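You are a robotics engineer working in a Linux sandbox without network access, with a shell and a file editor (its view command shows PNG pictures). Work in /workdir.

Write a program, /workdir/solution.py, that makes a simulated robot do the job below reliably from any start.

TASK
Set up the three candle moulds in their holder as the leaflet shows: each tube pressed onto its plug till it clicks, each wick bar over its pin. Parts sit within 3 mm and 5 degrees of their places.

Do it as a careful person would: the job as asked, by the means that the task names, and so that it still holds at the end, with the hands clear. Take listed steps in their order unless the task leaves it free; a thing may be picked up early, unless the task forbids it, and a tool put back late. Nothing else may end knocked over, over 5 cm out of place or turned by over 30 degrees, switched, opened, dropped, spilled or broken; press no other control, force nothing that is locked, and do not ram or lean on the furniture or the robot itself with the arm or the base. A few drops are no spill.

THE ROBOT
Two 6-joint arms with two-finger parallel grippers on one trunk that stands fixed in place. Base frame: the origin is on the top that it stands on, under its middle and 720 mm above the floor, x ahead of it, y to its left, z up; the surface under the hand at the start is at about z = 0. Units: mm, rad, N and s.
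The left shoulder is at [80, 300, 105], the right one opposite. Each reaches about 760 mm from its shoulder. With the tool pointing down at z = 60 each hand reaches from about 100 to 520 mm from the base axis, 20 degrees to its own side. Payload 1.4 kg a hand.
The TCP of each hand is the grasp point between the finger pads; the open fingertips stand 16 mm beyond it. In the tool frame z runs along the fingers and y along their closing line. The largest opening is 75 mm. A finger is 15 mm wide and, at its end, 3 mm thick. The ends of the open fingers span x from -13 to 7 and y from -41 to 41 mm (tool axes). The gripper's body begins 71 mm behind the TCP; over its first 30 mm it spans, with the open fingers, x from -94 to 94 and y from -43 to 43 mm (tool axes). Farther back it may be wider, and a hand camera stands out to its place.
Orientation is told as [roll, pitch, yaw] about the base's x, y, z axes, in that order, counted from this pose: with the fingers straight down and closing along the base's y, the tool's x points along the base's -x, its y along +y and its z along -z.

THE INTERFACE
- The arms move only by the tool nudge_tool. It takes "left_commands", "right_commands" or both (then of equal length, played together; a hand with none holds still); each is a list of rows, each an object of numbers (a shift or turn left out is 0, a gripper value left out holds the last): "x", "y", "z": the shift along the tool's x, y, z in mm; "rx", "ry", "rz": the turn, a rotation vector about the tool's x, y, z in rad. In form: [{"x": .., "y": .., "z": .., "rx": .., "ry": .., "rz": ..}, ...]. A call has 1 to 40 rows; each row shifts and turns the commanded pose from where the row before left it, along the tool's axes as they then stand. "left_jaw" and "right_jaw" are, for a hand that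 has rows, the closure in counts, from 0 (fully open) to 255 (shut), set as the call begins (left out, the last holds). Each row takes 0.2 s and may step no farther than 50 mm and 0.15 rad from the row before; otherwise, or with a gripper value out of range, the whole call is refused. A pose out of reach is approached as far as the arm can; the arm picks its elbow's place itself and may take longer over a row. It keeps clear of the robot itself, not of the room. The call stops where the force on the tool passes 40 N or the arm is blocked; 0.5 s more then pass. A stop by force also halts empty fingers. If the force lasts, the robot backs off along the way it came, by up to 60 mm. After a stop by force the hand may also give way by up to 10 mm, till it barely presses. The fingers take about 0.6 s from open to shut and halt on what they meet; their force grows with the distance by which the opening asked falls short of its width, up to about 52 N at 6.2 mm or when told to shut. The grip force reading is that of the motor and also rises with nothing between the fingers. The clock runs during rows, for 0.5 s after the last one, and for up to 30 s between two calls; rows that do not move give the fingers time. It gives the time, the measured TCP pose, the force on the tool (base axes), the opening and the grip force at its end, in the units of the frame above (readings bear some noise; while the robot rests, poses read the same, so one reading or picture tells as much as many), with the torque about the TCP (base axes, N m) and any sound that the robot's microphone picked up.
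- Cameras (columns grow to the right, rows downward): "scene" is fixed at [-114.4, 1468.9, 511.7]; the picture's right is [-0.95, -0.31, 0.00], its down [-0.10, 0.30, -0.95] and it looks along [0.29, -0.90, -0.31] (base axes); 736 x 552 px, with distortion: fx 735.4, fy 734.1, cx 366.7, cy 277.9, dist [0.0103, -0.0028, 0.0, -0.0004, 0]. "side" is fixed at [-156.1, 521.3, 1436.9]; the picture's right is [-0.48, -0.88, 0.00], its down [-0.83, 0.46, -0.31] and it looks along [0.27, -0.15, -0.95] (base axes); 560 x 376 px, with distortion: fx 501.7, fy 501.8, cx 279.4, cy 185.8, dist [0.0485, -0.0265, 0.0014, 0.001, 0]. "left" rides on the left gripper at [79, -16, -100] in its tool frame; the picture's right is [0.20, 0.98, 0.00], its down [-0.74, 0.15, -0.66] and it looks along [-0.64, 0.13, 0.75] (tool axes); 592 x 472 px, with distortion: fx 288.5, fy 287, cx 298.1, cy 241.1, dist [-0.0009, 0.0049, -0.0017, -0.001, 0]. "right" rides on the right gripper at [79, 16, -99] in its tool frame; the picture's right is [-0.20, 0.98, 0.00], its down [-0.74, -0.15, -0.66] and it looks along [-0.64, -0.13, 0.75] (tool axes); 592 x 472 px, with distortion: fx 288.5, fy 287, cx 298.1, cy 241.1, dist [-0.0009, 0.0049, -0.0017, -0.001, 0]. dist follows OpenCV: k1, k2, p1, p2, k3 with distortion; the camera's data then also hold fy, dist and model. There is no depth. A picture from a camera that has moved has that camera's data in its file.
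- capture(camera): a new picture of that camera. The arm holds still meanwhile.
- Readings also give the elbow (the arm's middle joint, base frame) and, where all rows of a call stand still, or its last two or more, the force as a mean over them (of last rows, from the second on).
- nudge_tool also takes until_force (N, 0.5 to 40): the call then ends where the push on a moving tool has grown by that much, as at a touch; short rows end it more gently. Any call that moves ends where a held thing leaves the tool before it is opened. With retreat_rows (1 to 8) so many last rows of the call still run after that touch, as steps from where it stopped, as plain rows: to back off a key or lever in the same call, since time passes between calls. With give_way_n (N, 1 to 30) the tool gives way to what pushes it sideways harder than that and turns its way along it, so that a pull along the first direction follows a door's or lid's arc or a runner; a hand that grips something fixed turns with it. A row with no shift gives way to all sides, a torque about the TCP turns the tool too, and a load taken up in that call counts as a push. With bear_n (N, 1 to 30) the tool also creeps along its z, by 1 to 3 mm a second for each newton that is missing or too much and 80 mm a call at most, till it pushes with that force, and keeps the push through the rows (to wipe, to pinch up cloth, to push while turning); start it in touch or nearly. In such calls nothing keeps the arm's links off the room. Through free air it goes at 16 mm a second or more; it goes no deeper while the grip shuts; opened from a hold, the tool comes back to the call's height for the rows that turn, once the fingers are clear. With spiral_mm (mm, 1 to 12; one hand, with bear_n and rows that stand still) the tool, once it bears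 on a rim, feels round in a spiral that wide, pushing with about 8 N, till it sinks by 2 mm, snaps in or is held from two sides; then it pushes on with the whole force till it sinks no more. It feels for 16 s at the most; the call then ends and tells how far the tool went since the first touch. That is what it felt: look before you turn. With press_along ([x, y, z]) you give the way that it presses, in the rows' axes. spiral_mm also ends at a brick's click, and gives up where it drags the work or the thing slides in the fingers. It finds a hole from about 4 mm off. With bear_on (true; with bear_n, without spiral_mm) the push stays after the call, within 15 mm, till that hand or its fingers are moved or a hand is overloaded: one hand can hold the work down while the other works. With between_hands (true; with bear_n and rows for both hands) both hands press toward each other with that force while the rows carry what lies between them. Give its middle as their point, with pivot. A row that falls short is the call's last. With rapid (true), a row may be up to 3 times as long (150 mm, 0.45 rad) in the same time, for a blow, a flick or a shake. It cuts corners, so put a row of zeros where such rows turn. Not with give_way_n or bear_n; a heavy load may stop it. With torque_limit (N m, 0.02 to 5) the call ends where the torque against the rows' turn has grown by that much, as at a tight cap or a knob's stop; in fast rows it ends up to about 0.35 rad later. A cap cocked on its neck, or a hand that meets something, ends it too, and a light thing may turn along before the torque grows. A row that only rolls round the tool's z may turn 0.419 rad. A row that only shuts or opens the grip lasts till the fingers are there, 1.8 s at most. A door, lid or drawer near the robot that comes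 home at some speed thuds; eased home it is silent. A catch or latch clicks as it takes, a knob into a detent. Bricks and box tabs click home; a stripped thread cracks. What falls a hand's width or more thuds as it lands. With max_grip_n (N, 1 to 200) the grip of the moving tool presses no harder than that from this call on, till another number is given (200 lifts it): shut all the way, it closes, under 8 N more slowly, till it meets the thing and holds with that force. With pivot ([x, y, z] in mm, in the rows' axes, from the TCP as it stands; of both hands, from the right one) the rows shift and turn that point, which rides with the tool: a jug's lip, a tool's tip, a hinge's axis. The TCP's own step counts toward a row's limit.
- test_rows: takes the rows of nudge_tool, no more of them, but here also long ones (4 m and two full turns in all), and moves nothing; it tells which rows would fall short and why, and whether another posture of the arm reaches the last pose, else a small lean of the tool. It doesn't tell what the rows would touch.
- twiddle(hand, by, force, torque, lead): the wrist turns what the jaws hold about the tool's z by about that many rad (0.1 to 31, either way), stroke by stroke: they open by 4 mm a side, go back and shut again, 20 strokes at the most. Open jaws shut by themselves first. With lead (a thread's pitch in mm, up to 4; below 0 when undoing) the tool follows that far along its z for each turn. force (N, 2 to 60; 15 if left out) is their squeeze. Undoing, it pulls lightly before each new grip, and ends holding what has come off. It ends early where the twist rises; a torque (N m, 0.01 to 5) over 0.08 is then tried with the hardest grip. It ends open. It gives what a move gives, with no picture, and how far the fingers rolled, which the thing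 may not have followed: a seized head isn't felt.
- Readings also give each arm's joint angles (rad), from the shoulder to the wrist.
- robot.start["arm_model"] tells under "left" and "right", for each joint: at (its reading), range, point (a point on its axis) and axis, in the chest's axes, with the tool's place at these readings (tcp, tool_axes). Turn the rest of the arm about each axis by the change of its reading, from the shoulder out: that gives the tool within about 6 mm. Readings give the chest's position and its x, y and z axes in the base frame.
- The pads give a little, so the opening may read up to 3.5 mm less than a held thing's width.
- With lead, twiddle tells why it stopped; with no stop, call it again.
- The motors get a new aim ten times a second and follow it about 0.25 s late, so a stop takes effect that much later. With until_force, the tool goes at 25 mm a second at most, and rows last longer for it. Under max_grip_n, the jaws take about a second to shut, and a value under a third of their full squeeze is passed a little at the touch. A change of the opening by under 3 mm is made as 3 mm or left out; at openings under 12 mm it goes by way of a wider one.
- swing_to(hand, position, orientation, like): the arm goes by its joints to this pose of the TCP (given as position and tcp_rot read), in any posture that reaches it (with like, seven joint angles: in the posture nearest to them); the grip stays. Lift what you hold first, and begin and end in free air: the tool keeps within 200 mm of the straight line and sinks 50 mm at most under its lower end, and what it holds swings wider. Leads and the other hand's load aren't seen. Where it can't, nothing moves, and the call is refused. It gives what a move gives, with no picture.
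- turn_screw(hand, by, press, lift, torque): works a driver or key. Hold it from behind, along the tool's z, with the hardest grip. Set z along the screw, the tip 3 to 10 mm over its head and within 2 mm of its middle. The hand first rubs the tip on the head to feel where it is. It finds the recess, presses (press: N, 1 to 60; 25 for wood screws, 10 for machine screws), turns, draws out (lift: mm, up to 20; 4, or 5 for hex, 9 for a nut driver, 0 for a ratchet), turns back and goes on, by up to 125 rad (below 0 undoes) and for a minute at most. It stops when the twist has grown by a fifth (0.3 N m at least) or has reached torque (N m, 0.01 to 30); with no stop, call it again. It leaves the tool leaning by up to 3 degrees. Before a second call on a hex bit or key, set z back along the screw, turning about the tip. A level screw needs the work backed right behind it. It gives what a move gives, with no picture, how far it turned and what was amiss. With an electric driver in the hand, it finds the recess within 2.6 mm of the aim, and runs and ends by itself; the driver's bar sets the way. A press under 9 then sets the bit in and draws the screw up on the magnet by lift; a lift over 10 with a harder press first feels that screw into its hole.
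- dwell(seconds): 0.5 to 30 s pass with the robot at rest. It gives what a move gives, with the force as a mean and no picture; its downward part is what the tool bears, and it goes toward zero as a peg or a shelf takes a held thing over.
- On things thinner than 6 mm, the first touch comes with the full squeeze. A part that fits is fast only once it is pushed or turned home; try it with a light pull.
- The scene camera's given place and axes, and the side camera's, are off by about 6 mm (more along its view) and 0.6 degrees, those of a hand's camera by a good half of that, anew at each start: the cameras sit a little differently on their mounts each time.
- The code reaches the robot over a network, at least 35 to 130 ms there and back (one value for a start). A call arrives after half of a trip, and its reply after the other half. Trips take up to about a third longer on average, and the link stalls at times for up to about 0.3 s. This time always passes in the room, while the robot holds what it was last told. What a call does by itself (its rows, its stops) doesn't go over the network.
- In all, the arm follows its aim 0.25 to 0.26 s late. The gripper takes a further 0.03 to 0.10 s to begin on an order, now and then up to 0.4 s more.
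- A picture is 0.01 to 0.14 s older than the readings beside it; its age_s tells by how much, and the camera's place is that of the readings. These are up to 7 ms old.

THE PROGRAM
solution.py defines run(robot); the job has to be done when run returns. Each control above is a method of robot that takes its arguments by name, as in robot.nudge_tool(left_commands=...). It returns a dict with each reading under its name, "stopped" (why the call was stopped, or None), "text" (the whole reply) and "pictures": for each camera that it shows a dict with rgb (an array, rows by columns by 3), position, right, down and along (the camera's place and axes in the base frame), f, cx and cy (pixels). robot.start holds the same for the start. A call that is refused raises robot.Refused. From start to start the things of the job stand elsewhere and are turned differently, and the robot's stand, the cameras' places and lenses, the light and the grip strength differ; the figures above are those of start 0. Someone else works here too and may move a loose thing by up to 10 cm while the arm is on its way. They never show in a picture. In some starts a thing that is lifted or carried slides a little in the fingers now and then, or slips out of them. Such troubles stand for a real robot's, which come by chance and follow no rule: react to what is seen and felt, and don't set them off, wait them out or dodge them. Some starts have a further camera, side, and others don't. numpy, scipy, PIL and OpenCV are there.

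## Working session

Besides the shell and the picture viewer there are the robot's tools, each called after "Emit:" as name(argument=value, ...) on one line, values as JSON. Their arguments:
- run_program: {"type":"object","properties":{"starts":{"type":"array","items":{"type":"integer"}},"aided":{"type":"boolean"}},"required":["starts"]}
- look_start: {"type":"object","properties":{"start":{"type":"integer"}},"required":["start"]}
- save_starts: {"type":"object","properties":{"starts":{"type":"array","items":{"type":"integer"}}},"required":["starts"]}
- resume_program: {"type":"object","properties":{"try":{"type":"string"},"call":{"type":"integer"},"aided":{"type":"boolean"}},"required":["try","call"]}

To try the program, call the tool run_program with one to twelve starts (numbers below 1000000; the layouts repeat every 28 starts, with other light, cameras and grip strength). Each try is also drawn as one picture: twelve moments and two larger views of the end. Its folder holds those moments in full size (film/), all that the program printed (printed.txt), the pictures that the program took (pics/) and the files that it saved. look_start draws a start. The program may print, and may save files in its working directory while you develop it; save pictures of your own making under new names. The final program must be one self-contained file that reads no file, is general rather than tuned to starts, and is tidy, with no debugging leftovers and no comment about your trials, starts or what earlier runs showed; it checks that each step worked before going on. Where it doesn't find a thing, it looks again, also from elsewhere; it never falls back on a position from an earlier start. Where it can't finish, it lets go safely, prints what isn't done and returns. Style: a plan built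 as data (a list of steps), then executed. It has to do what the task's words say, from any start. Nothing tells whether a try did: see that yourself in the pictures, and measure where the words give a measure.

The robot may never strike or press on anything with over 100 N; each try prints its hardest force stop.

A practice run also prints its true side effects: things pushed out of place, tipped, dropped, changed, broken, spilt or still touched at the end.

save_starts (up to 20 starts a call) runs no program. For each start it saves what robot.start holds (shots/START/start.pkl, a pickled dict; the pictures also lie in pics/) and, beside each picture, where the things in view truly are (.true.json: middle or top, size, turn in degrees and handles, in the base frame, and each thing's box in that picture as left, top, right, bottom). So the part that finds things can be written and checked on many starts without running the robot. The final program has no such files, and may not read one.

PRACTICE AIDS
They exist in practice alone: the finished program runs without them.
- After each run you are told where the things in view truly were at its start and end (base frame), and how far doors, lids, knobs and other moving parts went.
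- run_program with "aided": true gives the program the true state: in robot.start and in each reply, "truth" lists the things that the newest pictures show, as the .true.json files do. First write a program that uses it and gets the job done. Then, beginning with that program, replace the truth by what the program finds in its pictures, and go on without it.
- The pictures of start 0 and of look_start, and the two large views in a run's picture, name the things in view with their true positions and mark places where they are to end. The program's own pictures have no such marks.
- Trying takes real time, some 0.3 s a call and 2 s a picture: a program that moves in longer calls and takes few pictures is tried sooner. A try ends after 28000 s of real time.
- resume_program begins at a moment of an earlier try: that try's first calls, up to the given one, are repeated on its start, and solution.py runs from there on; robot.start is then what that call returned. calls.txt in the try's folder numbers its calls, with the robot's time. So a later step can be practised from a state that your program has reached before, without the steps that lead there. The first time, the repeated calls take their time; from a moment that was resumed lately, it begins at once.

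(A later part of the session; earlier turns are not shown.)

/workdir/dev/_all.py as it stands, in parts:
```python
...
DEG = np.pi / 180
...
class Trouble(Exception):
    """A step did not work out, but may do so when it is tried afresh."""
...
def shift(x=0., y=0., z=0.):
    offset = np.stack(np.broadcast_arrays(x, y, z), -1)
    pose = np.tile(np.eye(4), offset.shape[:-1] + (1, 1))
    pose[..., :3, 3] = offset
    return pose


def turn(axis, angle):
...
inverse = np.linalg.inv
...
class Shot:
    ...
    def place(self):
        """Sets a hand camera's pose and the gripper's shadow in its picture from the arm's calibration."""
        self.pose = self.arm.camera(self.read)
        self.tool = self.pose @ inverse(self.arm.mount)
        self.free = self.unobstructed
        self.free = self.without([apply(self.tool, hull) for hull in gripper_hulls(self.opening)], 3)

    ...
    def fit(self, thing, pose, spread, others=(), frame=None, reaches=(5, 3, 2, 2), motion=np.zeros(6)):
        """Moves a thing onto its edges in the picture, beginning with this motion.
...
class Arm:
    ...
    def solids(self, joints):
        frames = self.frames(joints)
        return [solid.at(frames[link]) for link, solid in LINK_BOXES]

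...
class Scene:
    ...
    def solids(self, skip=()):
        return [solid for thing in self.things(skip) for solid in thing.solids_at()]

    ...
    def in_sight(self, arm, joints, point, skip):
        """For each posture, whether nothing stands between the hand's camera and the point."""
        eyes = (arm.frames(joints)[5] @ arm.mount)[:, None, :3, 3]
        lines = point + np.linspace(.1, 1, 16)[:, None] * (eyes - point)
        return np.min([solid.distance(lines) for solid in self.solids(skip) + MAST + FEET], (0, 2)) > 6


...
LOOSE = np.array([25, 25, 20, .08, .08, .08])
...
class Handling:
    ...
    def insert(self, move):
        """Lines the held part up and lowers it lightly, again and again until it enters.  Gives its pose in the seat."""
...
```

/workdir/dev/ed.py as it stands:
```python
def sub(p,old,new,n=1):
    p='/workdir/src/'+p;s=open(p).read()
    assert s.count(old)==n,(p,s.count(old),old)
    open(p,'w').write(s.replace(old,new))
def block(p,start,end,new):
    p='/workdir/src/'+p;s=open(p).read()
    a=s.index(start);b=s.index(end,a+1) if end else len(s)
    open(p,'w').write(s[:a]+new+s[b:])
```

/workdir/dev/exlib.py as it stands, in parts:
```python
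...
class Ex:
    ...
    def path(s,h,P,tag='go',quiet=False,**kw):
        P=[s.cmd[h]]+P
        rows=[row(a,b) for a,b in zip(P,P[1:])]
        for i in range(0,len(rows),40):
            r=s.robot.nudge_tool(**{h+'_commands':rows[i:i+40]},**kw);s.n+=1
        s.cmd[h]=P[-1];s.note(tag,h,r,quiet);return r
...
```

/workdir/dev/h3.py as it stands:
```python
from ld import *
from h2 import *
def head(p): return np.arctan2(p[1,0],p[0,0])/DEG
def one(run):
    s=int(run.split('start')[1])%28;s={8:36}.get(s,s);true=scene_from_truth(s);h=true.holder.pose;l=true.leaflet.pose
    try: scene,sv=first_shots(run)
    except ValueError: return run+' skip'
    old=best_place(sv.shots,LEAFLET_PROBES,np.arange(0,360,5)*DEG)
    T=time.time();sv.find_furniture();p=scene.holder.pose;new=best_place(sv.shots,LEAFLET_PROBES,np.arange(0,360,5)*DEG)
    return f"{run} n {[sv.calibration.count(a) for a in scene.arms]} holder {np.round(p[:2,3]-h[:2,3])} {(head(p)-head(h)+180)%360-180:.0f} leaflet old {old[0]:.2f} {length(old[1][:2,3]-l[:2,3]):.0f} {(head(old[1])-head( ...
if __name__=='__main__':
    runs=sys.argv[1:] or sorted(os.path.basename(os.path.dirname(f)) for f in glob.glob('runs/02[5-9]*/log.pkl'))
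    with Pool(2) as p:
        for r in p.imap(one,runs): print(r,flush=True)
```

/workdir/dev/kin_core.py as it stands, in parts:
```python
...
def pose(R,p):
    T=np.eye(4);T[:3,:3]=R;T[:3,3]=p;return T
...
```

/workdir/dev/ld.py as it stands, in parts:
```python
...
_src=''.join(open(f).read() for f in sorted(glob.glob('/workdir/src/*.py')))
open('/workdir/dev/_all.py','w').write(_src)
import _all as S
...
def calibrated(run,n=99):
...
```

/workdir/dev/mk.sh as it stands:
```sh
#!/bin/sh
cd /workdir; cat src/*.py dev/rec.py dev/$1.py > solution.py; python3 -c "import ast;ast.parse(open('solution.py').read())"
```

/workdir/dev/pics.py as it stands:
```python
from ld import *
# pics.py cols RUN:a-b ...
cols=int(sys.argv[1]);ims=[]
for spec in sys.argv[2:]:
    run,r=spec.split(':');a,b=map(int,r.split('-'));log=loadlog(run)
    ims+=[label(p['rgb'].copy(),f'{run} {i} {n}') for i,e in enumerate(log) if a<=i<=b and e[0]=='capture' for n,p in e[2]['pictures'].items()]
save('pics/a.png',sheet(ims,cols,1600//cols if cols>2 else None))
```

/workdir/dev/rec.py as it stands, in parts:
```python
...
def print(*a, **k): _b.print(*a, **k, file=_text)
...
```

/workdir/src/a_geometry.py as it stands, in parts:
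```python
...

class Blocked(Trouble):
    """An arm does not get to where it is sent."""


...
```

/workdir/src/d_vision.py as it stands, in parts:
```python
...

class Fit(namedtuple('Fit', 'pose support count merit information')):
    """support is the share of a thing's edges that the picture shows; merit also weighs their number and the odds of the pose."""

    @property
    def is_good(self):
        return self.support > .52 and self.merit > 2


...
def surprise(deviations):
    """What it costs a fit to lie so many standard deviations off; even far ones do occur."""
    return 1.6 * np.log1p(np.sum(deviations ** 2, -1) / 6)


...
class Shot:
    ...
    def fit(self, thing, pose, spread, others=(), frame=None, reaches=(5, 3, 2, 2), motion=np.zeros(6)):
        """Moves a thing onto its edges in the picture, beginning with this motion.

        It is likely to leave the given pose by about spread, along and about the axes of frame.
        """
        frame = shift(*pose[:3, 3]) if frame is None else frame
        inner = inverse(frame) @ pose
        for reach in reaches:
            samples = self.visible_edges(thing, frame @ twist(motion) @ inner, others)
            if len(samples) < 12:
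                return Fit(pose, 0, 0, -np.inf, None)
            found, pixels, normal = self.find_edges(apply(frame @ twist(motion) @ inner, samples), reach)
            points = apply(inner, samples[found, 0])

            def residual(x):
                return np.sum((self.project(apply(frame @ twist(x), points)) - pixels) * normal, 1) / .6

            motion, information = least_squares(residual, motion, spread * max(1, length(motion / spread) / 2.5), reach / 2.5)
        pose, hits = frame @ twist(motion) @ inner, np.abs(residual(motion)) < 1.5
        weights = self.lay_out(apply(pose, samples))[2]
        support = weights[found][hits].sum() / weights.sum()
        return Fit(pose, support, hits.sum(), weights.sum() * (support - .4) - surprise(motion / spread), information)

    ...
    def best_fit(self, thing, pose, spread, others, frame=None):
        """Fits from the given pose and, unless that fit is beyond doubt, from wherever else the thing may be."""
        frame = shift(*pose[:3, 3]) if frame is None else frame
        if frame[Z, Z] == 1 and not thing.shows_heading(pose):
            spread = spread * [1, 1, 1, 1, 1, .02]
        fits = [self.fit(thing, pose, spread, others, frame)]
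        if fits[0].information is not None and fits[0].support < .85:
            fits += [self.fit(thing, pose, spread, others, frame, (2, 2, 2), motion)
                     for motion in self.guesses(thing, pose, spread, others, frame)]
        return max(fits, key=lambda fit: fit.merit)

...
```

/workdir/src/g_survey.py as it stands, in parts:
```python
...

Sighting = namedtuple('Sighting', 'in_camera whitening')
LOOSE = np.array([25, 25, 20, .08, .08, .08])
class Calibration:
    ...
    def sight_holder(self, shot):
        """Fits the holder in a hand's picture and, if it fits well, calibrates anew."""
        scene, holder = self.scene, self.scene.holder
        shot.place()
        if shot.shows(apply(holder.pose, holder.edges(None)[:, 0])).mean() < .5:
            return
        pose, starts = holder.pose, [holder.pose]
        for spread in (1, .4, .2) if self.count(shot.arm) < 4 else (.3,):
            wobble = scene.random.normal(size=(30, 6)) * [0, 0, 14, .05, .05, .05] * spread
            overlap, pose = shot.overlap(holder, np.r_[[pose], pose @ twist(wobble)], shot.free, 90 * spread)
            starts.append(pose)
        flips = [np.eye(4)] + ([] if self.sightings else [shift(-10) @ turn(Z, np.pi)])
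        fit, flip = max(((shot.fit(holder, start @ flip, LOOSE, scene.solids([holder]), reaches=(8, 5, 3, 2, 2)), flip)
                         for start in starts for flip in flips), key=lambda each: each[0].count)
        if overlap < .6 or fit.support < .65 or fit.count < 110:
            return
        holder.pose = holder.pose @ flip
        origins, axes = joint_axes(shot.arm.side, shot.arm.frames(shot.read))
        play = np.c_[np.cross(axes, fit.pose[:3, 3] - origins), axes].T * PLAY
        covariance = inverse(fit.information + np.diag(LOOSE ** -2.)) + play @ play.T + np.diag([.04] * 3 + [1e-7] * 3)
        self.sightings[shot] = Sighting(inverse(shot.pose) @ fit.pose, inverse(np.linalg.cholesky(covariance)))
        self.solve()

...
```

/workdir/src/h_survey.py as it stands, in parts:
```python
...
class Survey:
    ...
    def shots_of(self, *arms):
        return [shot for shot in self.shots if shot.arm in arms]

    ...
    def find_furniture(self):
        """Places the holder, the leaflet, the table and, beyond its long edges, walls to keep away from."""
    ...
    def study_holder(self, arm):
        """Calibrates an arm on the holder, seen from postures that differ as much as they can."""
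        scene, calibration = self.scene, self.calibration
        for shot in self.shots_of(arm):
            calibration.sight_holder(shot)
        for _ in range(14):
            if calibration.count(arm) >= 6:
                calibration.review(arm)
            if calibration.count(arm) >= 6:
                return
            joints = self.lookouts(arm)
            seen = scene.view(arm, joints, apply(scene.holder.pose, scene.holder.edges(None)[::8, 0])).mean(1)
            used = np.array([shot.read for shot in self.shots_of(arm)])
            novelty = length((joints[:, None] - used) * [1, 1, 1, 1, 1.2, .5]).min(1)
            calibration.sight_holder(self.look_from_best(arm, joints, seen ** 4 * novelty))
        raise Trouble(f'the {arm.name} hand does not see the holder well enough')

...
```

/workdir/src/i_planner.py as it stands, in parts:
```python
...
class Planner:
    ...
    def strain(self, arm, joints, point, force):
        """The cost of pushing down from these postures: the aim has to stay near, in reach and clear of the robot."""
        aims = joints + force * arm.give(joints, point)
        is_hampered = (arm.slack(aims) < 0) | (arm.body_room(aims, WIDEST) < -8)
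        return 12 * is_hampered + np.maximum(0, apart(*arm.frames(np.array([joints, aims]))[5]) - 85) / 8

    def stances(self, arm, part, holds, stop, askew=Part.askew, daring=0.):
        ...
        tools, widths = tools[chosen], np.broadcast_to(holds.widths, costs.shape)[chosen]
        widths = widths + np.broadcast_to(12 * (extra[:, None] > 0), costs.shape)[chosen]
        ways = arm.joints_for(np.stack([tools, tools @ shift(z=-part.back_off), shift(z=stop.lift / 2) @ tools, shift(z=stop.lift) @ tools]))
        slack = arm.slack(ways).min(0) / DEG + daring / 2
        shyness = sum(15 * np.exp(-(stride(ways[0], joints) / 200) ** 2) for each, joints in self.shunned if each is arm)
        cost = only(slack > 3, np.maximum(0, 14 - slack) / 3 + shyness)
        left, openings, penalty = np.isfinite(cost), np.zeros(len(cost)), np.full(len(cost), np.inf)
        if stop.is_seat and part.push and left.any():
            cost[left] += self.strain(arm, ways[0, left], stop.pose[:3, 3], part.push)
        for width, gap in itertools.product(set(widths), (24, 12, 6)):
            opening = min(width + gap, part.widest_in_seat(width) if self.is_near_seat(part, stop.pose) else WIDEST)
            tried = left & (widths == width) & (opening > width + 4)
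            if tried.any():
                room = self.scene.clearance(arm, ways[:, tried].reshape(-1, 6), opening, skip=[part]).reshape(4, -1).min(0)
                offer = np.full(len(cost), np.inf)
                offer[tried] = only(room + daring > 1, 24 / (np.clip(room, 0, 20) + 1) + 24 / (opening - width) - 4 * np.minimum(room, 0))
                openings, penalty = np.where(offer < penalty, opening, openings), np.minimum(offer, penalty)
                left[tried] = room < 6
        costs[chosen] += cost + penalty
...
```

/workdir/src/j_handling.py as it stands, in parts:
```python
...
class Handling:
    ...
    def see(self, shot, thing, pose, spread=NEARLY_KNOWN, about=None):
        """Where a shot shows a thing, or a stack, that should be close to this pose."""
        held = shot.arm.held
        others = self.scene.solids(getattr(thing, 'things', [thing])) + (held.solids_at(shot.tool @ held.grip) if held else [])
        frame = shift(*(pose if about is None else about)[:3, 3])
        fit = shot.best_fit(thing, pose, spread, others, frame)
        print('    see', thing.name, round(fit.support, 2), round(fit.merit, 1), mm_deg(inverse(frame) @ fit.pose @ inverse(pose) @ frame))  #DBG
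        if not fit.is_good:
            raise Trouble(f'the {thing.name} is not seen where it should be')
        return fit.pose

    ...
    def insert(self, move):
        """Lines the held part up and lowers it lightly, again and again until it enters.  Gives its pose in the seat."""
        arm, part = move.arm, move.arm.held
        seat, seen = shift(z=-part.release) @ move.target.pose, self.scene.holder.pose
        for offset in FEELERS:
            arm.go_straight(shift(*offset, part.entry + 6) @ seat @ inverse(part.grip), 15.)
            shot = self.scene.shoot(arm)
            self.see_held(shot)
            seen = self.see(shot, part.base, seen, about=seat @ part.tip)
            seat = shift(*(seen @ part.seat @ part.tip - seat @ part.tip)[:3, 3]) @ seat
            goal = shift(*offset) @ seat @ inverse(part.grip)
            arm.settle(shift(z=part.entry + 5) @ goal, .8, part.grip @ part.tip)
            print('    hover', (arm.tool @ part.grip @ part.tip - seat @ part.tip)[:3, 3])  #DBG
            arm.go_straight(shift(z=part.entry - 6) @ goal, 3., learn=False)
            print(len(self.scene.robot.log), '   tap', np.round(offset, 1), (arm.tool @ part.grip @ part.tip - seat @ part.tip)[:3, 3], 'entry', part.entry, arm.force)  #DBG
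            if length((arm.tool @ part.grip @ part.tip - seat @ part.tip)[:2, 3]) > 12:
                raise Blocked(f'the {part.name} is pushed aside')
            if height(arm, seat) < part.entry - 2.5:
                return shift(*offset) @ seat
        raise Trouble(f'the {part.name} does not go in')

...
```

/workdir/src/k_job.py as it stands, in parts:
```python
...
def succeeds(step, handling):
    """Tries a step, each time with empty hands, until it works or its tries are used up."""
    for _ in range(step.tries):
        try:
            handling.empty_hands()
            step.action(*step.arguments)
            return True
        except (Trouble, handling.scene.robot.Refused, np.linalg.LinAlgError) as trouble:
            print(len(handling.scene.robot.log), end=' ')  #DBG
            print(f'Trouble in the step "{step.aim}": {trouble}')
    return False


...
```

```bash
cd /workdir; cat > dev/h4.py <<'E'
from ld import *
from h2 import *
def head(p): return np.arctan2(p[1,0],p[0,0])/DEG
def one(run):
    scene,sv=calibrated(run,20);c=sv.calibration;h=scene.holder;out=[]
    for shot in c.sightings:
        shot.place();pose=shot.pose@c.sightings[shot].in_camera
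        f=[shot.fit(h,pose@flip,LOOSE,[],reaches=(8,5,3,2,2)) for flip in (np.eye(4),shift(-10)@turn(Z,np.pi))]
        out.append(f'{shot.call}:{f[0].count}/{f[1].count}')
    return f'{run} {h.pose[:2,3]} {head(h.pose):.0f} '+' '.join(out)
with Pool(2) as p:
    for r in p.imap(one,sys.argv[1:]): print(r,flush=True)
E
OMP_NUM_THREADS=1 python3 dev/h4.py 027_start47 027_start52 028_start55 029_start73 029_start63 029_start66; grep -m3 " move " runs/027_start47/dbg.txt runs/027_start52/dbg.txt | cut -c1-200
```

```text
027_start47 [301.92 117.49] 45 12:270/168 17:244/143 19:248/157 10:247/151 26:196/120 28:270/157 30:268/164 32:268/157 35:238/149 39:251/137 41:313/201 43:257/166 46:240/125 48:256/166
027_start52 [403.51 151.02] -136 1:117/80 17:154/189
028_start55 [ 281.16 -254.12] 90 12:293/199 10:300/210 29:310/206 31:308/199 33:304/202 35:309/210 37:290/154 39:291/186 41:251/156 44:226/136 47:268/164
029_start73 [ 281.03 -255.2 ] 90 19:152/79 29:272/176 31:270/192 33:306/212 36:223/159 39:244/138 42:195/131 44:314/203 46:293/190
029_start63 [267.98 153.01] 45 17:260/176 19:259/165 26:306/199 28:273/171 31:265/160 33:284/183 35:288/156 37:264/160 42:230/117 44:295/190 47:273/165
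029_start66 [332.7  195.91] 90 10:149/101 12:270/170 14:205/114 26:254/154 28:228/145 30:240/136 34:314/217 36:278/174 38:283/187 40:317/219
runs/027_start47/dbg.txt:64 move long bar left w 14.0 hold [ 1.74  0.   24.85] -10 from [227.77 259.69   0.  ] to [ 160. -100.    0.] False (14, 14)
runs/027_start47/dbg.txt:85 move stout plug left w 3.0 hold [ 0.  0. 52.] 10 from [337.05 319.31   0.  ] to [238.69  54.04  14.  ] True (12, 12)
runs/027_start47/dbg.txt:105 move stout plug left w 3.0 hold [ 0.  0. 52.] 10 from [351.55 273.63   0.  ] to [238.69  54.04  14.  ] True (12, 12)
runs/027_start52/dbg.txt:53 move long bar left w 14.0 hold [-2.59  0.   24.66] 15 from [492.71  93.71   0.  ] to [ 120. -100.    0.] False (14, 14)
runs/027_start52/dbg.txt:73 move stout plug left w 3.0 hold [ 0.  0. 52.] 10 from [333.55 498.63   0.  ] to [343.83  89.35  14.  ] True (12, 12)
runs/027_start52/dbg.txt:102 move middle plug left w 3.0 hold [ 0.  0. 82.] 30 from [544.15 333.69   0.  ] to [407.42 153.04  14.  ] True (14, 14)
```

```bash
cd /workdir; cat > /tmp/e.py <<'E'
import sys;sys.path.insert(0,'/workdir/dev')
from ed import *
sub('g_survey.py',"Sighting = namedtuple('Sighting', 'in_camera whitening')","Sighting = namedtuple('Sighting', 'in_camera whitening strength')")
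sub('g_survey.py','''        """Fits the holder in a hand's picture and, if it fits well, calibrates anew."""''','''        """Fits the holder in a hand's picture and calibrates anew.  The clearest picture tells which end is which."""''')
block('g_survey.py',"        flips = [np.eye(4)] + (","        origins, axes =",'''        ways = np.eye(4), shift(holder.low[X] + holder.high[X]) @ turn(Z, np.pi)
        fit, way = max(((shot.fit(holder, start @ way, LOOSE, scene.solids([holder]), reaches=(8, 5, 3, 2, 2)), way)
                        for start in starts for way in ways), key=lambda each: each[0].count)
        if overlap < .6 or fit.support < .65 or fit.count < 130:
            return
        if way is ways[1]:
            if any(sighting.strength > fit.count for sighting in self.sightings.values()):
                return
            holder.pose, self.sightings = holder.pose @ way, {}
''')
sub('g_survey.py',"inverse(np.linalg.cholesky(covariance)))","inverse(np.linalg.cholesky(covariance)), fit.count)")
sub('h_survey.py','''        scene, calibration = self.scene, self.calibration
        for shot in self.shots_of(arm):
            calibration.sight_holder(shot)
''','''        scene, calibration = self.scene, self.calibration
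        if not calibration.sightings:
            self.find_furniture()
        if scene.holder.pose is None:
            raise Trouble('the holder is not found')
        for shot in self.shots_of(arm):
            calibration.sight_holder(shot)
''')
E
python3 /tmp/e.py; OMP_NUM_THREADS=1 python3 dev/h3.py 027_start52 029_start64 029_start73 028_start55; for s in 65 67 68 69 70 82; do echo == $s; grep -B7 -A7 Trouble runs/029_start$s/dbg.txt | cut -c1-190; done
```

```text
027_start52 n [3, 2] holder [7. 1.] 0 leaflet old 0.87 7 0 new 0.98 8 0 (19s)
029_start64 n [1, 2] holder [8. 3.] -0 leaflet old 0.72 20 -4 new 0.83 12 1 (17s)
029_start73 n [0, 1] holder [ -0. -15.] -1 leaflet old 0.99 5 0 new 0.99 5 0 (16s)
028_start55 n [1, 0] holder [12. 10.] 1 leaflet old 0.85 7 -0 new 0.92 13 -0 (16s)
== 65
    inspect stout tube [('stout tube', 0.97)] [-0.91  0.  ]
209 move stout tube left w 56.0 hold [-1.5   0.   18.71] 22 from [ 261.13 -139.61   35.  ] to [308.83  53.77  62.  ] True (13, 13)
    see stout tube 0.97 19.7 [ 1.66  0.59  0.73 -0.02  0.16 -0.  ]
    see stout tube 0.98 21.5 [-2.18 -1.57  0.13  0.01  0.01 -0.  ]
    opening 54.8 grip 59.3
    held stout tube 0.95 15.5 [-0.02  0.15 -0.65  0.34  0.2  -0.13]
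   [call 221 stopped: stopped in row 9 (left hand): the held thing left the tool; the commanded pose is now the measured o]
222 Trouble in the step "press the stout tube onto its plug": the stout tube has slipped out of the fingers
   missing ['stout tube']
    inspect stout tube [('stout tube', 0.85), ('middle tube', 0.58), ('slim tube', 0.48)] [2.95 1.41]
229 move stout tube right w 56.0 hold [ 2.68  0.   17.97] -42 from [ 353.12 -126.29   28.  ] to [ 260. -140.   35.] False (25, 12)
    see stout tube 0.82 13.9 [-3.13 -1.38  1.38 -0.02 -0.03  0.06]
    see stout tube 0.78 13.7 [ 0.6  -0.71  0.56 -0.   -0.   -0.79]
    opening 54.5 grip 58.6
    held stout tube 0.88 16.4 [0.75 0.03 0.46 0.1  1.85 0.09]
--
    inspect middle tube [('middle tube', 0.99), ('middle tube', 0.35), ('slim tube', 0.3)] [-0.56 -2.22]
311 move middle tube left w 46.0 hold [-1.5   0.   23.71] 22 from [ 261.89 -142.54   50.  ] to [372.4  117.48  77.  ] True (18, 18)
    see middle tube 0.97 19.2 [ 1.61  0.36  0.98 -0.    0.06 -0.  ]
    see middle tube 0.97 20.7 [ 1.81  0.53 -0.38  0.06  0.1  -0.  ]
    opening 44.9 grip 59.1
    held middle tube 0.89 11.1 [ 0.08  0.14 -0.77  0.16  0.06 -0.07]
   [call 326 stopped: stopped in row 7 (left hand): the held thing left the tool; the commanded pose is now the measured o]
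327 Trouble in the step "press the middle tube onto its plug": the middle tube has slipped out of the fingers
   missing ['middle tube']
    inspect middle tube [('middle tube', 0.99)] [0.48 0.02]
334 move middle tube left w 46.0 hold [-1.5   0.   23.71] 22 from [ 298.71 -116.56   50.  ] to [372.4  117.48  77.  ] True (18, 18)
    see middle tube 0.92 17.4 [-1.59 -0.13  1.25 -0.05  0.04 -0.  ]
    see middle tube 0.96 20.7 [-0.22 -0.43 -0.46  0.06  0.18 -0.  ]
    opening 44.9 grip 59.0
    held middle tube 0.91 11.3 [ 0.11  0.11 -0.33  0.19 -0.01 -0.08]
--
    see long bar 0.95 12.5 [ 0.34  0.23  0.05 -0.22  0.17  0.07]
    opening 12.9 grip 59.5
    held long bar 0.99 11.9 [-1.75  0.16 -0.02  0.01  0.27  0.36]
    held long bar 0.89 10.0 [ 0.03  0.05 -0.01  0.03 -0.03 -0.14]
    inspect long bar [('long bar', 0.97), ('middle bar', 0.85), ('short bar', 0.77)] [-2.63  3.67]
448 move long bar right w 14.0 hold [-3.42  0.   24.4 ] 20 from [177.99 -77.     0.  ] to [308.83  53.77  93.  ] True (17, 17)
    see long bar 0.0 -8.3 [-0.  0.  0.  0.  0.  0.]
454 Trouble in the step "lay the long bar over its pin": the long bar is not seen where it should be
    inspect long bar [('long bar', 0.94), ('middle bar', 0.83), ('short bar', 0.79)] [ 0.22 -0.74]
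457 move long bar right w 14.0 hold [-3.42  0.   24.4 ] 20 from [128.34  -9.05   0.  ] to [308.83  53.77  93.  ] True (17, 17)
    see long bar 0.94 10.7 [-0.52  0.05  0.78  0.01 -0.15  0.06]
    see long bar 0.98 13.0 [0.18 0.18 0.21 0.19 0.16 0.09]
    opening 12.9 grip 59.3
    held long bar 0.89 10.2 [-1.78  0.07  0.28  0.03  0.6   0.29]
    held long bar 0.98 11.7 [ 0.23  0.1  -0.59 -0.02  0.   -0.06]
== 67
290    press 24 [-5.23 -0.12 -2.14  0.34  1.11  0.43] [-0.4  2.3 14.6] snap
    see slim plug 0.94 9.3 [-1.93  0.97  0.54 -0.1  -0.14  0.  ]
    see slim tube 0.87 14.3 [ 1.19 -0.47 -0.8   0.34  0.69 -0.  ]
  check slim tube [ 0.51 -1.16 -0.8   0.73  0.25  0.  ]
    inspect long bar [('long bar', 0.97), ('middle bar', 0.84), ('short bar', 0.78)] [-1.19  1.21]
297 move long bar left w 14.0 hold [-1.74  0.   24.85] 10 from [445.11 387.94   0.  ] to [140.  80.   0.] False (30, 13)
    see long bar 0.0 -8.7 [0. 0. 0. 0. 0. 0.]
303 Trouble in the step "lay the long bar over its pin": the long bar is not seen where it should be
   missing ['long bar']
    inspect long bar [('long bar', 0.93), ('middle bar', 0.76), ('short bar', 0.71)] [-0.13 -0.12]
308 move long bar left w 14.0 hold [-1.74  0.   24.85] 10 from [357.82 411.54   0.  ] to [140.  80.   0.] False (30, 13)
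    see long bar 0.93 10.3 [ 0.72 -0.52 -1.01  0.43 -0.09  0.42]
    see long bar 0.97 12.8 [ 0.34 -0.95  0.38 -0.06  0.12 -0.63]
    opening 13.2 grip 59.1
    held long bar 0.99 10.9 [-0.26  0.22  0.04  0.2   0.17 -0.2 ]
== 68
  check stout plug [ 3.34  0.32  2.25 -0.1   3.03 -0.  ]
    see holder 0.99 29.5 [-0.63  0.84  0.52 -0.13  0.35  0.06]
    see stout plug 0.86 11.3 [-0.17 -0.57  0.22  1.14  0.05  0.  ]
  check stout plug [-0.53 -0.29  0.22  0.84 -0.77  0.01]
    see holder 0.95 9.7 [-2.3  -0.34  0.59  0.11  0.05 -0.03]
    see stout plug 0.8 10.2 [ 1.73  2.79  2.07 -3.9   3.11  0.  ]
  check stout plug [ 3.2   0.76  2.06 -0.57  4.95 -0.01]
111 Trouble in the step "put the stout plug into its pocket": the stout plug does not sit as it should
111 move stout plug left w 3.0 hold [ 0.  0. 52.] 10 from [310.78  56.02  16.05] to [308.85  53.34  14.  ] True (12, 12)
    see stout plug 0.93 15.3 [-2.86 -2.3  -1.72  2.97 -2.33  0.  ]
    see stout plug 0.93 15.8 [-0.17 -0.32  0.37 -0.41  0.22 -0.  ]
    opening 2.5 grip 56.7
    held stout plug 0.83 12.5 [-1.35 -0.04  0.6  -0.03 -0.78  0.01]
    held stout plug 0.85 13.2 [-0.04  0.01 -0.03 -0.01 -0.03  0.  ]
    held stout plug 0.85 13.2 [-0.12 -0.02 -0.06  0.02  0.34 -0.  ]
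== 69
    see slim tube 0.97 17.1 [ 2.18  1.27 -0.11  0.42  0.1  -0.  ]
    opening 34.6 grip 51.1
    held slim tube 0.62 3.3 [ 4.3  -0.01  1.08  0.28 -0.36 -0.22]
    held slid 0.91 9.7 [18.55 -0.07 20.12  0.36  0.04 -0.3 ]
    held slim tube 0.92 10.8 [ 0.06  0.04 -0.25 -0.   -0.36  0.  ]
    held slim tube 0.91 10.6 [ 0.17 -0.11 -0.2  -0.03 -0.06  0.03]
    see slim plug 0 -inf [0. 0. 0. 0. 0. 0.]
295 Trouble in the step "press the slim tube onto its plug": the slim plug is not seen where it should be
    held slim tube 0.9 10.5 [ 0.03 -0.   -0.04 -0.   -0.01  0.  ]
    held slim tube 0.91 10.5 [-0.15  0.07  0.34  0.02  0.28 -0.02]
    inspect slim tube [('slim tube', 0.98)] [ 2.13 -0.49]
308 move slim tube left w 36.0 hold [-2.46  0.   38.15] 38 from [ 301.35 -160.89   65.  ] to [432.9  176.94  92.  ] True (24, 24)
    see slim tube 0.87 14.4 [-2.8  -1.29  0.18  0.25  0.11 -0.  ]
    see slim tube 0.93 15.6 [ 1.04  0.01  0.7   0.22  0.06 -0.  ]
    opening 34.6 grip 50.8
    held slim tube 1.0 9.9 [ 1.52 -0.04 -0.42 -0.55 -0.95  0.43]
    held slim tube 0.65 -0.5 [-5.86  1.36 -7.21  3.06 -3.55 -2.3 ]
    held slid 0.52 0.3 [ 6.57  0.25 13.08  3.25 -2.31 -2.47]
325 Trouble in the step "press the slim tube onto its plug": the slim tube is not seen in the hand
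    held slim tube 0.65 -0.5 [-6.01  1.37 -7.13  3.06 -3.4  -2.3 ]
    held slid 0.64 1.5 [-5.8   1.27 -7.33  2.84 -3.61 -2.5 ]
    held slim tube 0.69 0.2 [ 3.14  0.42  8.73  2.96  2.75 -2.41]
    held slid 0.69 2.6 [ 3.21  0.39  8.69  2.9   2.71 -2.47]
    inspect slim tube [('slim tube', 0.93)] [12.17 22.73]
340 move slim tube left w 36.0 hold [-2.46  0.   38.15] 38 from [ 306.44 -157.38   65.  ] to [432.9  176.94  92.  ] True (24, 24)
    see slim tube 0.93 16.1 [-3.24 -1.15  0.26  0.25  0.17 -0.  ]
== 70
    down rocked [ 1.16 -0.05  0.79] [-2.   0.8 -0.6]
    see holder 0.98 25.1 [-1.76 -0.42  0.48 -0.17 -0.    0.02]
    see stout plug 0.92 14.8 [ 0.92 -0.79  0.64 -0.98  0.2  -0.  ]
  check stout plug [-0.79 -0.92  0.64  0.2   0.98  0.  ]
    inspect middle plug [('middle plug', 0.63), ('slim plug', 0.48)] [-6.09 12.96]
87 move middle plug right w 3.0 hold [ 0.  0. 82.] 10 from [237.32  93.7    0.  ] to [ 281.17 -254.93   14.  ] True (13, 13)
    see middle plug 0.41 -0.8 [-3.66 -3.72  3.82 -0.19 -0.25  0.  ]
93 Trouble in the step "put the middle plug into its pocket": the middle plug is not seen where it should be
    inspect middle plug [('middle plug', 0.91), ('slim plug', 0.62)] [0.67 6.58]
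96 move middle plug right w 3.0 hold [ 0.  0. 82.] 10 from [235.21  96.52   0.  ] to [ 281.17 -254.93   14.  ] True (13, 13)
    see middle plug 0.91 17.2 [-0.23  0.75  0.11  0.13  0.15 -0.  ]
    see middle plug 0.9 18.3 [-0.61 -0.33 -0.58  0.02  0.06 -0.  ]
    opening 2.3 grip 52.0
    held middle plug 0.86 14.1 [-0.2  -0.05  0.23  0.06  0.23 -0.01]
    held middle plug 0.89 14.9 [-0.22 -0.02  0.32 -0.01  0.14  0.  ]
== 82
    see slim tube 0.79 11.9 [ 1.56 -0.83  0.24  0.01 -0.    0.  ]
    see slim tube 0.74 9.9 [-0.14 -0.6  -0.11  0.23 -0.26  0.  ]
    opening 35.1 grip 53.5
    held slim tube 0.88 7.6 [-1.19  0.02  0.39  0.48  1.28 -0.38]
    held slim tube 1.0 10.3 [ 0.26  0.04 -0.08  0.08 -0.23 -0.07]
    held slim tube 1.0 4.0 [-0.24 -0.07  0.2  -0.06  0.38  0.05]
    see slim plug 0 -inf [ 0.  0.  0.  0.  0. -0.]
308 Trouble in the step "press the slim tube onto its plug": the slim plug is not seen where it should be
    held slim tube 1.0 3.8 [-0.02 -0.01  0.06 -0.03  0.11  0.03]
    held slim tube 0.8 6.8 [-0.33  0.02  0.2  -0.06  0.07  0.05]
    inspect slim tube [('slim tube', 0.97)] [1.08 0.59]
321 move slim tube right w 36.0 hold [-2.46  0.   28.15] 38 from [201.9  140.84  65.  ] to [381.17 -28.87  92.  ] True (25, 25)
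    see slim tube 0.77 11.3 [-1.72  0.12  0.94 -0.18  0.08 -0.  ]
    see slim tube 0.75 10.3 [ 1.69 -0.73 -0.14 -0.09  0.2  -0.  ]
    opening 35.1 grip 52.9
```

```bash
cd /workdir; OMP_NUM_THREADS=1 python3 dev/pics.py 4 029_start69:286-296 029_start69:318-326 029_start82:300-309 029_start82:330-340; grep -A32 "^321 move slim" runs/029_start82/dbg.txt | cut -c1-150; grep -c "0 -inf" runs/02[3-9]*/dbg.txt | grep -v ":0"
```

```text
321 move slim tube right w 36.0 hold [-2.46  0.   28.15] 38 from [201.9  140.84  65.  ] to [381.17 -28.87  92.  ] True (25, 25)
    see slim tube 0.77 11.3 [-1.72  0.12  0.94 -0.18  0.08 -0.  ]
    see slim tube 0.75 10.3 [ 1.69 -0.73 -0.14 -0.09  0.2  -0.  ]
    opening 35.1 grip 52.9
    held slim tube 0.83 6.6 [-0.02  0.04  0.54  0.48  0.17 -0.38]
    held slim tube 1.0 9.9 [ 0.81  0.17 -0.61  0.1  -0.68 -0.08]
    held slim tube 0.97 9.4 [-0.44 -0.12  0.49 -0.11  0.49  0.09]
    see slim plug 0.76 9.9 [-0.38  0.19 -0.31  0.21 -0.09 -0.  ]
    hover [-1.14 -2.8  12.95]
343    tap [0 0] [-0.72 -0.69  4.75] entry 10.0 [0.  0.8 0.4]
344    press 4 [-2.85  0.78  1.23 -0.35  0.42  0.21] [ 0.5 -0.2  4.7] 
345    press 8 [-3.54  0.43 -0.12 -0.41  0.59  0.2 ] [0.8 1.  8.2] 
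346    press 12 [-4.82  0.48 -1.53 -0.58  0.9   0.26] [ 0.2 -0.3 11.8] 
347    press 16 [-6.23  0.03 -2.41 -0.79  1.28  0.3 ] [ 0.  -0.7 16.4] 
348    press 20 [-6.14 -0.59 -3.4  -0.84  1.3   0.19] [ 0.4  0.2 14.9] snap
349    press 24 [-6.54 -0.51 -3.6  -0.85  1.3   0.19] [-0.2 -1.3 15.9] snap
    see slim plug 0.77 8.2 [-0.29  0.07 -0.39  0.12  0.08  0.01]
    see slim tube 0.82 12.7 [-0.37 -1.15  1.13 -0.38  0.28 -0.  ]
  check slim tube [-0.37 -1.15  1.13 -0.37  0.28 -0.  ]
    inspect long bar [('long bar', 0.92), ('middle bar', 0.78), ('short bar', 0.71)] [-0.65 -0.07]
356 move long bar right w 14.0 hold [-1.74  0.   24.85] 10 from [ 149.96 -162.06    0.  ] to [206.17 -29.2   93.  ] True (16, 16)
    see long bar 0.94 10.7 [ 0.09  0.1   0.    0.31 -0.29 -0.37]
    see long bar 0.89 11.1 [ 0.29  0.17 -0.01 -0.08  0.08  0.3 ]
    opening 13.1 grip 53.0
    held long bar 0.98 11.6 [-0.6  -0.14  0.21 -0.06 -0.35  0.23]
    held long bar 0.98 11.6 [ 0.53  0.19 -0.83 -0.27  0.69  0.05]
    held long bar 0.99 12.1 [ 0.06 -0.   -0.19 -0.27  0.06 -0.11]
    see stout tube 0.9 19.0 [-1.94  0.01  0.1  -0.2   0.11 -0.  ]
    hover [-0.66  0.31 28.9 ]
375    tap [0 0] [ 0.82 -0.87 17.71] entry 24.0 [1.2 3.2 1.6]
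    down [-0.82  0.94  1.34] [1.  1.9 1.3]
    see stout tube 0.87 18.1 [-2.75  0.25  0.62 -0.17  0.12  0.  ]
    see long bar 0.9 10.5 [ 0.45  0.57 -0.02  0.21 -0.27 -0.04]
runs/027_start53/dbg.txt:27
runs/028_start61/dbg.txt:3
runs/029_start69/dbg.txt:1
runs/029_start82/dbg.txt:1
```

View /workdir/pics/a.png

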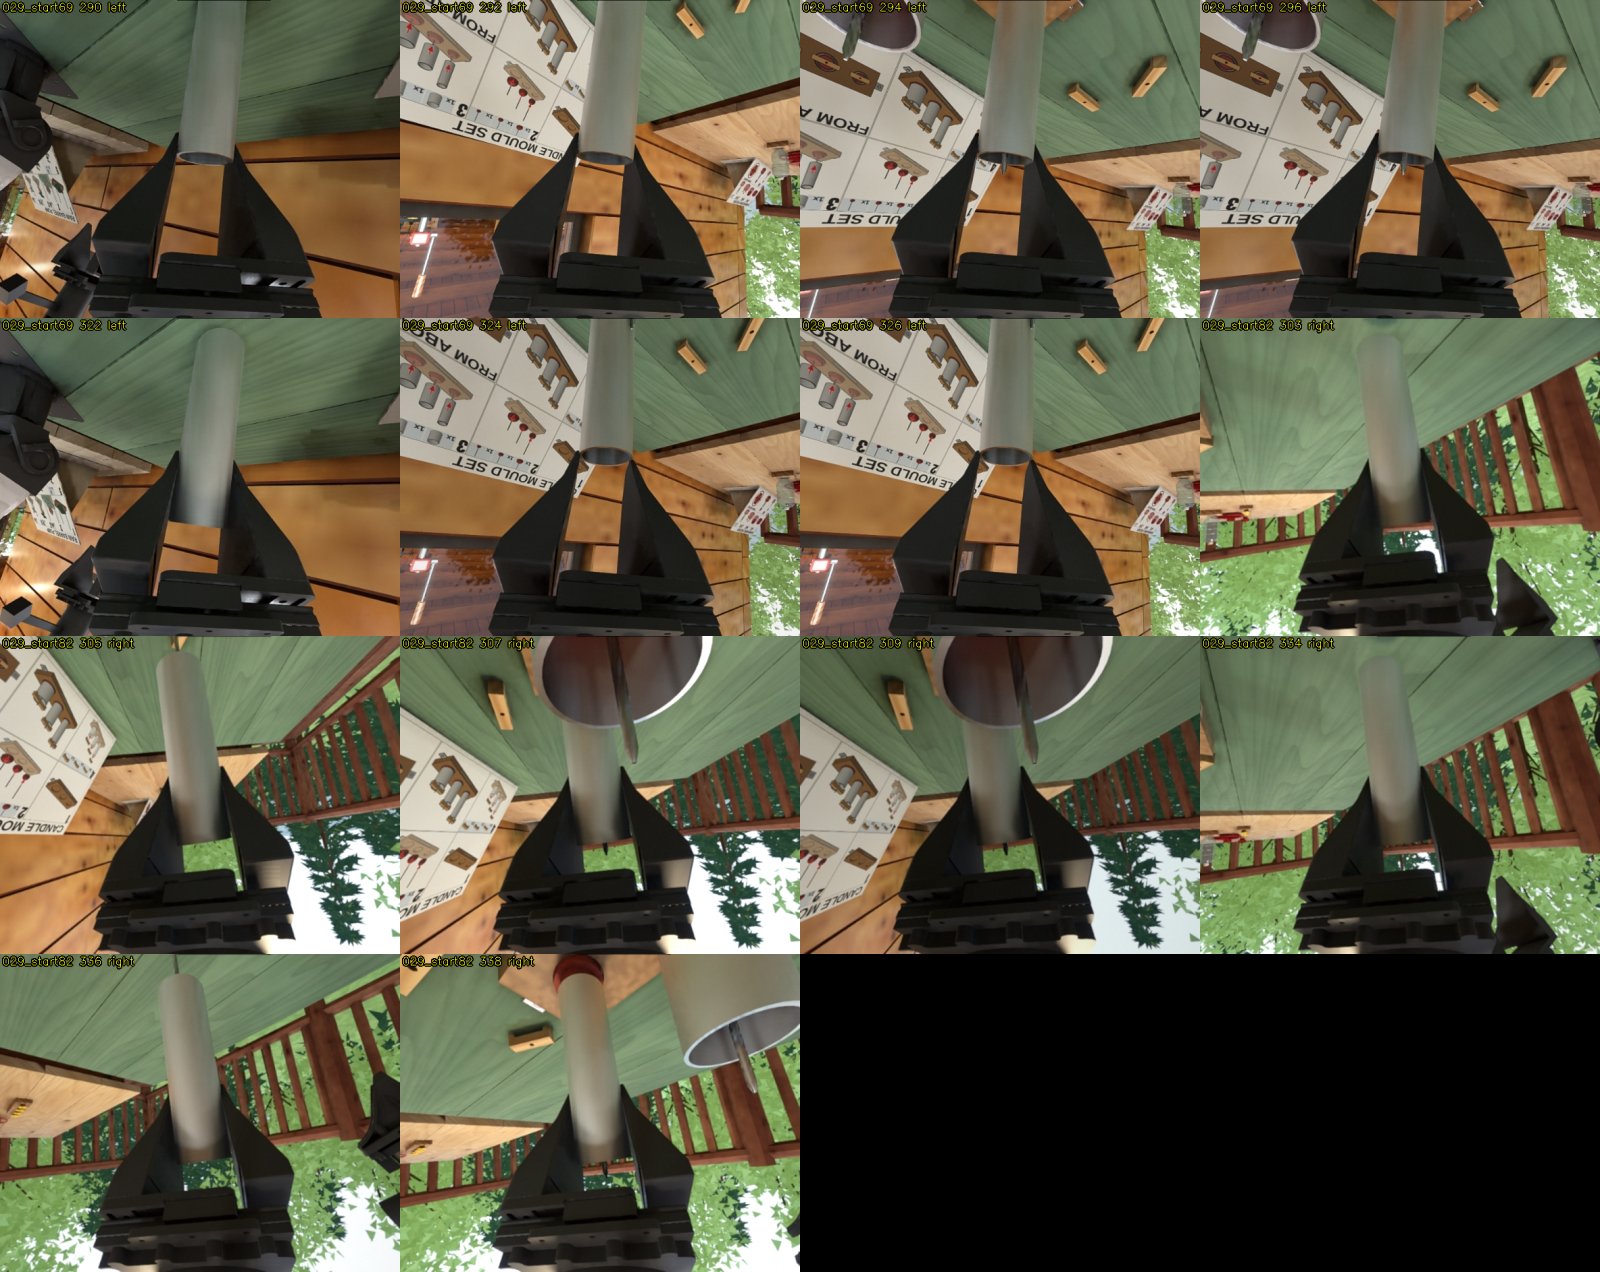

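```bash
cd /workdir; cat > /tmp/e.py <<'E'
import sys;sys.path.insert(0,'/workdir/dev')
from ed import *
sub('a_geometry.py','''class Blocked(Trouble):''','''class OutOfView(Trouble):
    """A picture cannot show enough of a thing to tell anything about it."""


class Blocked(Trouble):''')
sub('d_vision.py','''class Fit(namedtuple('Fit', 'pose support count merit information')):
    """support is the share of a thing's edges that the picture shows; merit also weighs their number and the odds of the pose."""
''','''class Fit(namedtuple('Fit', 'pose extent support count merit information')):
    """extent tells how much of a thing's edges is in view, and support which share of that the picture bears out.

    count is the number of samples that it bears out, and merit weighs them against the odds of the pose.
    """
''')
sub('d_vision.py',"return Fit(pose, 0, 0, -np.inf, None)","return Fit(pose, 0, 0, 0, -np.inf, None)")
sub('d_vision.py','''        support = weights[found][hits].sum() / weights.sum()
        return Fit(pose, support, hits.sum(), weights.sum() * (support - .4) - surprise(motion / spread), information)''','''        extent, support = weights.sum(), weights[found][hits].sum() / weights.sum()
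        return Fit(pose, extent, support, hits.sum(), extent * (support - .4) - surprise(motion / spread), information)''')
sub('d_vision.py',"if fits[0].information is not None and fits[0].support < .85:","if fits[0].extent and fits[0].support < .85:")
sub('j_handling.py','''        if not fit.is_good:
            raise Trouble(f'the {thing.name} is not seen where it should be')''','''        if not fit.is_good:
            raise (OutOfView if fit.extent < 8 else Trouble)(f'the {thing.name} is not seen where it should be')''')
sub('j_handling.py','''            seen = self.see(shot, part.base, seen, about=seat @ part.tip)
''','''            with contextlib.suppress(OutOfView):
                seen = self.see(shot, part.base, seen, about=seat @ part.tip)
''')
sub('i_planner.py','''            cost[left] += self.strain(arm, ways[0, left], stop.pose[:3, 3], part.push)
''','''            cost[left] += self.strain(arm, ways[0, left], stop.pose[:3, 3], part.push)
            cost[left] += 7 * ~self.scene.in_sight(arm, ways[0, left], (stop.pose @ part.tip)[:3, 3], [part, *part.base.things])
''')
E
python3 /tmp/e.py; cat dev/p1.py | head -30; time OMP_NUM_THREADS=1 python3 dev/p1.py 2>&1 | cut -c1-260
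```

```text
from ld import *
from multiprocessing import Pool
def tilt(m): return np.arcsin(-m.hold[2,0])/DEG
def desc(m): return f"{m.arm.name[0]}w{m.width:.0f}t{tilt(m):.0f}"+('*' if not np.allclose(m.source.askew,np.eye(4)) else '')
def one(s):
    scene=scene_from_truth(s);pl=Planner(scene);line=[];T=time.time();n=0
    for p in scene.parts:
        with scene.foreseeing(p): later=pl.effort(p)
        if later>14 and pl.effort(p)<later-4:
            try: m=pl.next_move(p,pl.open_stops(p));line.append(f'ASIDE {p.name} {later:.0f} c{pl.debug[0]} {desc(m)}');p.pose=m.stop.pose;n+=1
            except Trouble: line.append('ASIDE FAIL '+p.name)
    for p in scene.parts:
        out=[];cost=None;at=p.pose[:2,3].round()
        for _ in range(4):
            try: m=pl.next_move(p,[pl.seat(p)])
            except Trouble:
                out.append('FAIL-'+('seat' if pl.effort(p)<np.inf else 'source'));p.pose=pl.seat(p).pose;cost=999;break
            cost=cost or pl.debug[0];n+=1
            out.append(desc(m))
            p.pose=m.stop.pose
            if m.stop.is_seat: break
        if cost>45 or len(out)>2 or '*' in out[0] or (isinstance(p,Tube) and tilt(m)>40): line.append(f'{p.name}{at} c{cost} '+'>'.join(out))
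    return f'{s} ({time.time()-T:.0f}s, {n}) '+' | '.join(line)
if __name__=='__main__':
    with Pool(2) as pool:
        for r in pool.imap(one,[int(a) for a in sys.argv[1:]] or LAYOUTS): print(r,flush=True)
0 (13s, 13) 
1 (18s, 14) ASIDE long bar inf c15 lw14t20
2 (13s, 13) slim tube[102. 128.] c49 lw36t-60>lw36t30
3 (30s, 13) slim tube[ 118. -138.] c64 rw36t-90>rw36t54
4 (10s, 12) slim tube[399. 119.] c61 rw36t-60>lw36t38
5 (11s, 12) 
6 (9s, 12) 
7 (14s, 13) slim tube[125. 203.] c51 lw36t75>lw36t30
9 (20s, 15) 
10 (9s, 12) 
11 (19s, 13) ASIDE middle bar inf c13 lw14t10
12 (14s, 14) ASIDE long bar inf c14 lw14t10
13 (17s, 14) 
14 (8s, 12) 
15 (10s, 13) 
16 (6s, 11) stout tube[316. 275.] c24 lw56t46
17 (8s, 12) 
18 (12s, 14) stout plug[746. -38.] c46 rw3t80>lw3t10 | slim tube[ 207. -205.] c49 rw36t-50>lw36t46
19 (8s, 11) 
20 (9s, 12) 
21 (9s, 12) 
22 (8s, 12) 
23 (9s, 12) 
24 (22s, 13) ASIDE long bar inf c14 lw14t15 | stout tube[142. 113.] c36 lw56t86>lw56t-42>lw56t22
25 (8s, 12) 
26 (12s, 13) 
27 (12s, 13) 
36 (13s, 13) slim tube[114. -79.] c46 lw36t-58>rw36t46 | long bar[  31. -152.] c27 rw14t10*
real	2m58.733s
user	5m41.111s
sys	0m10.150s
```

```bash
cd /workdir; cat > /tmp/e.py <<'E'
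import sys;sys.path.insert(0,'/workdir/dev')
from ed import *
sub('k_job.py','''        except (Trouble, handling.scene.robot.Refused, np.linalg.LinAlgError) as trouble:
''','''        except Exception as trouble:
            if not isinstance(trouble, Trouble): _b.print(_tb.format_exc()[-700:])  #DBG
''')
sub('k_job.py','''"""Tries a step, each time with empty hands, until it works or its tries are used up."""''','''"""Tries a step, each time with empty hands, until it works or its tries are used up.  No fault ends the job unsafely."""''')
E
python3 /tmp/e.py; sh dev/mk.sh x3; cp -r src bak/src_h
```

```text
(no output)
```

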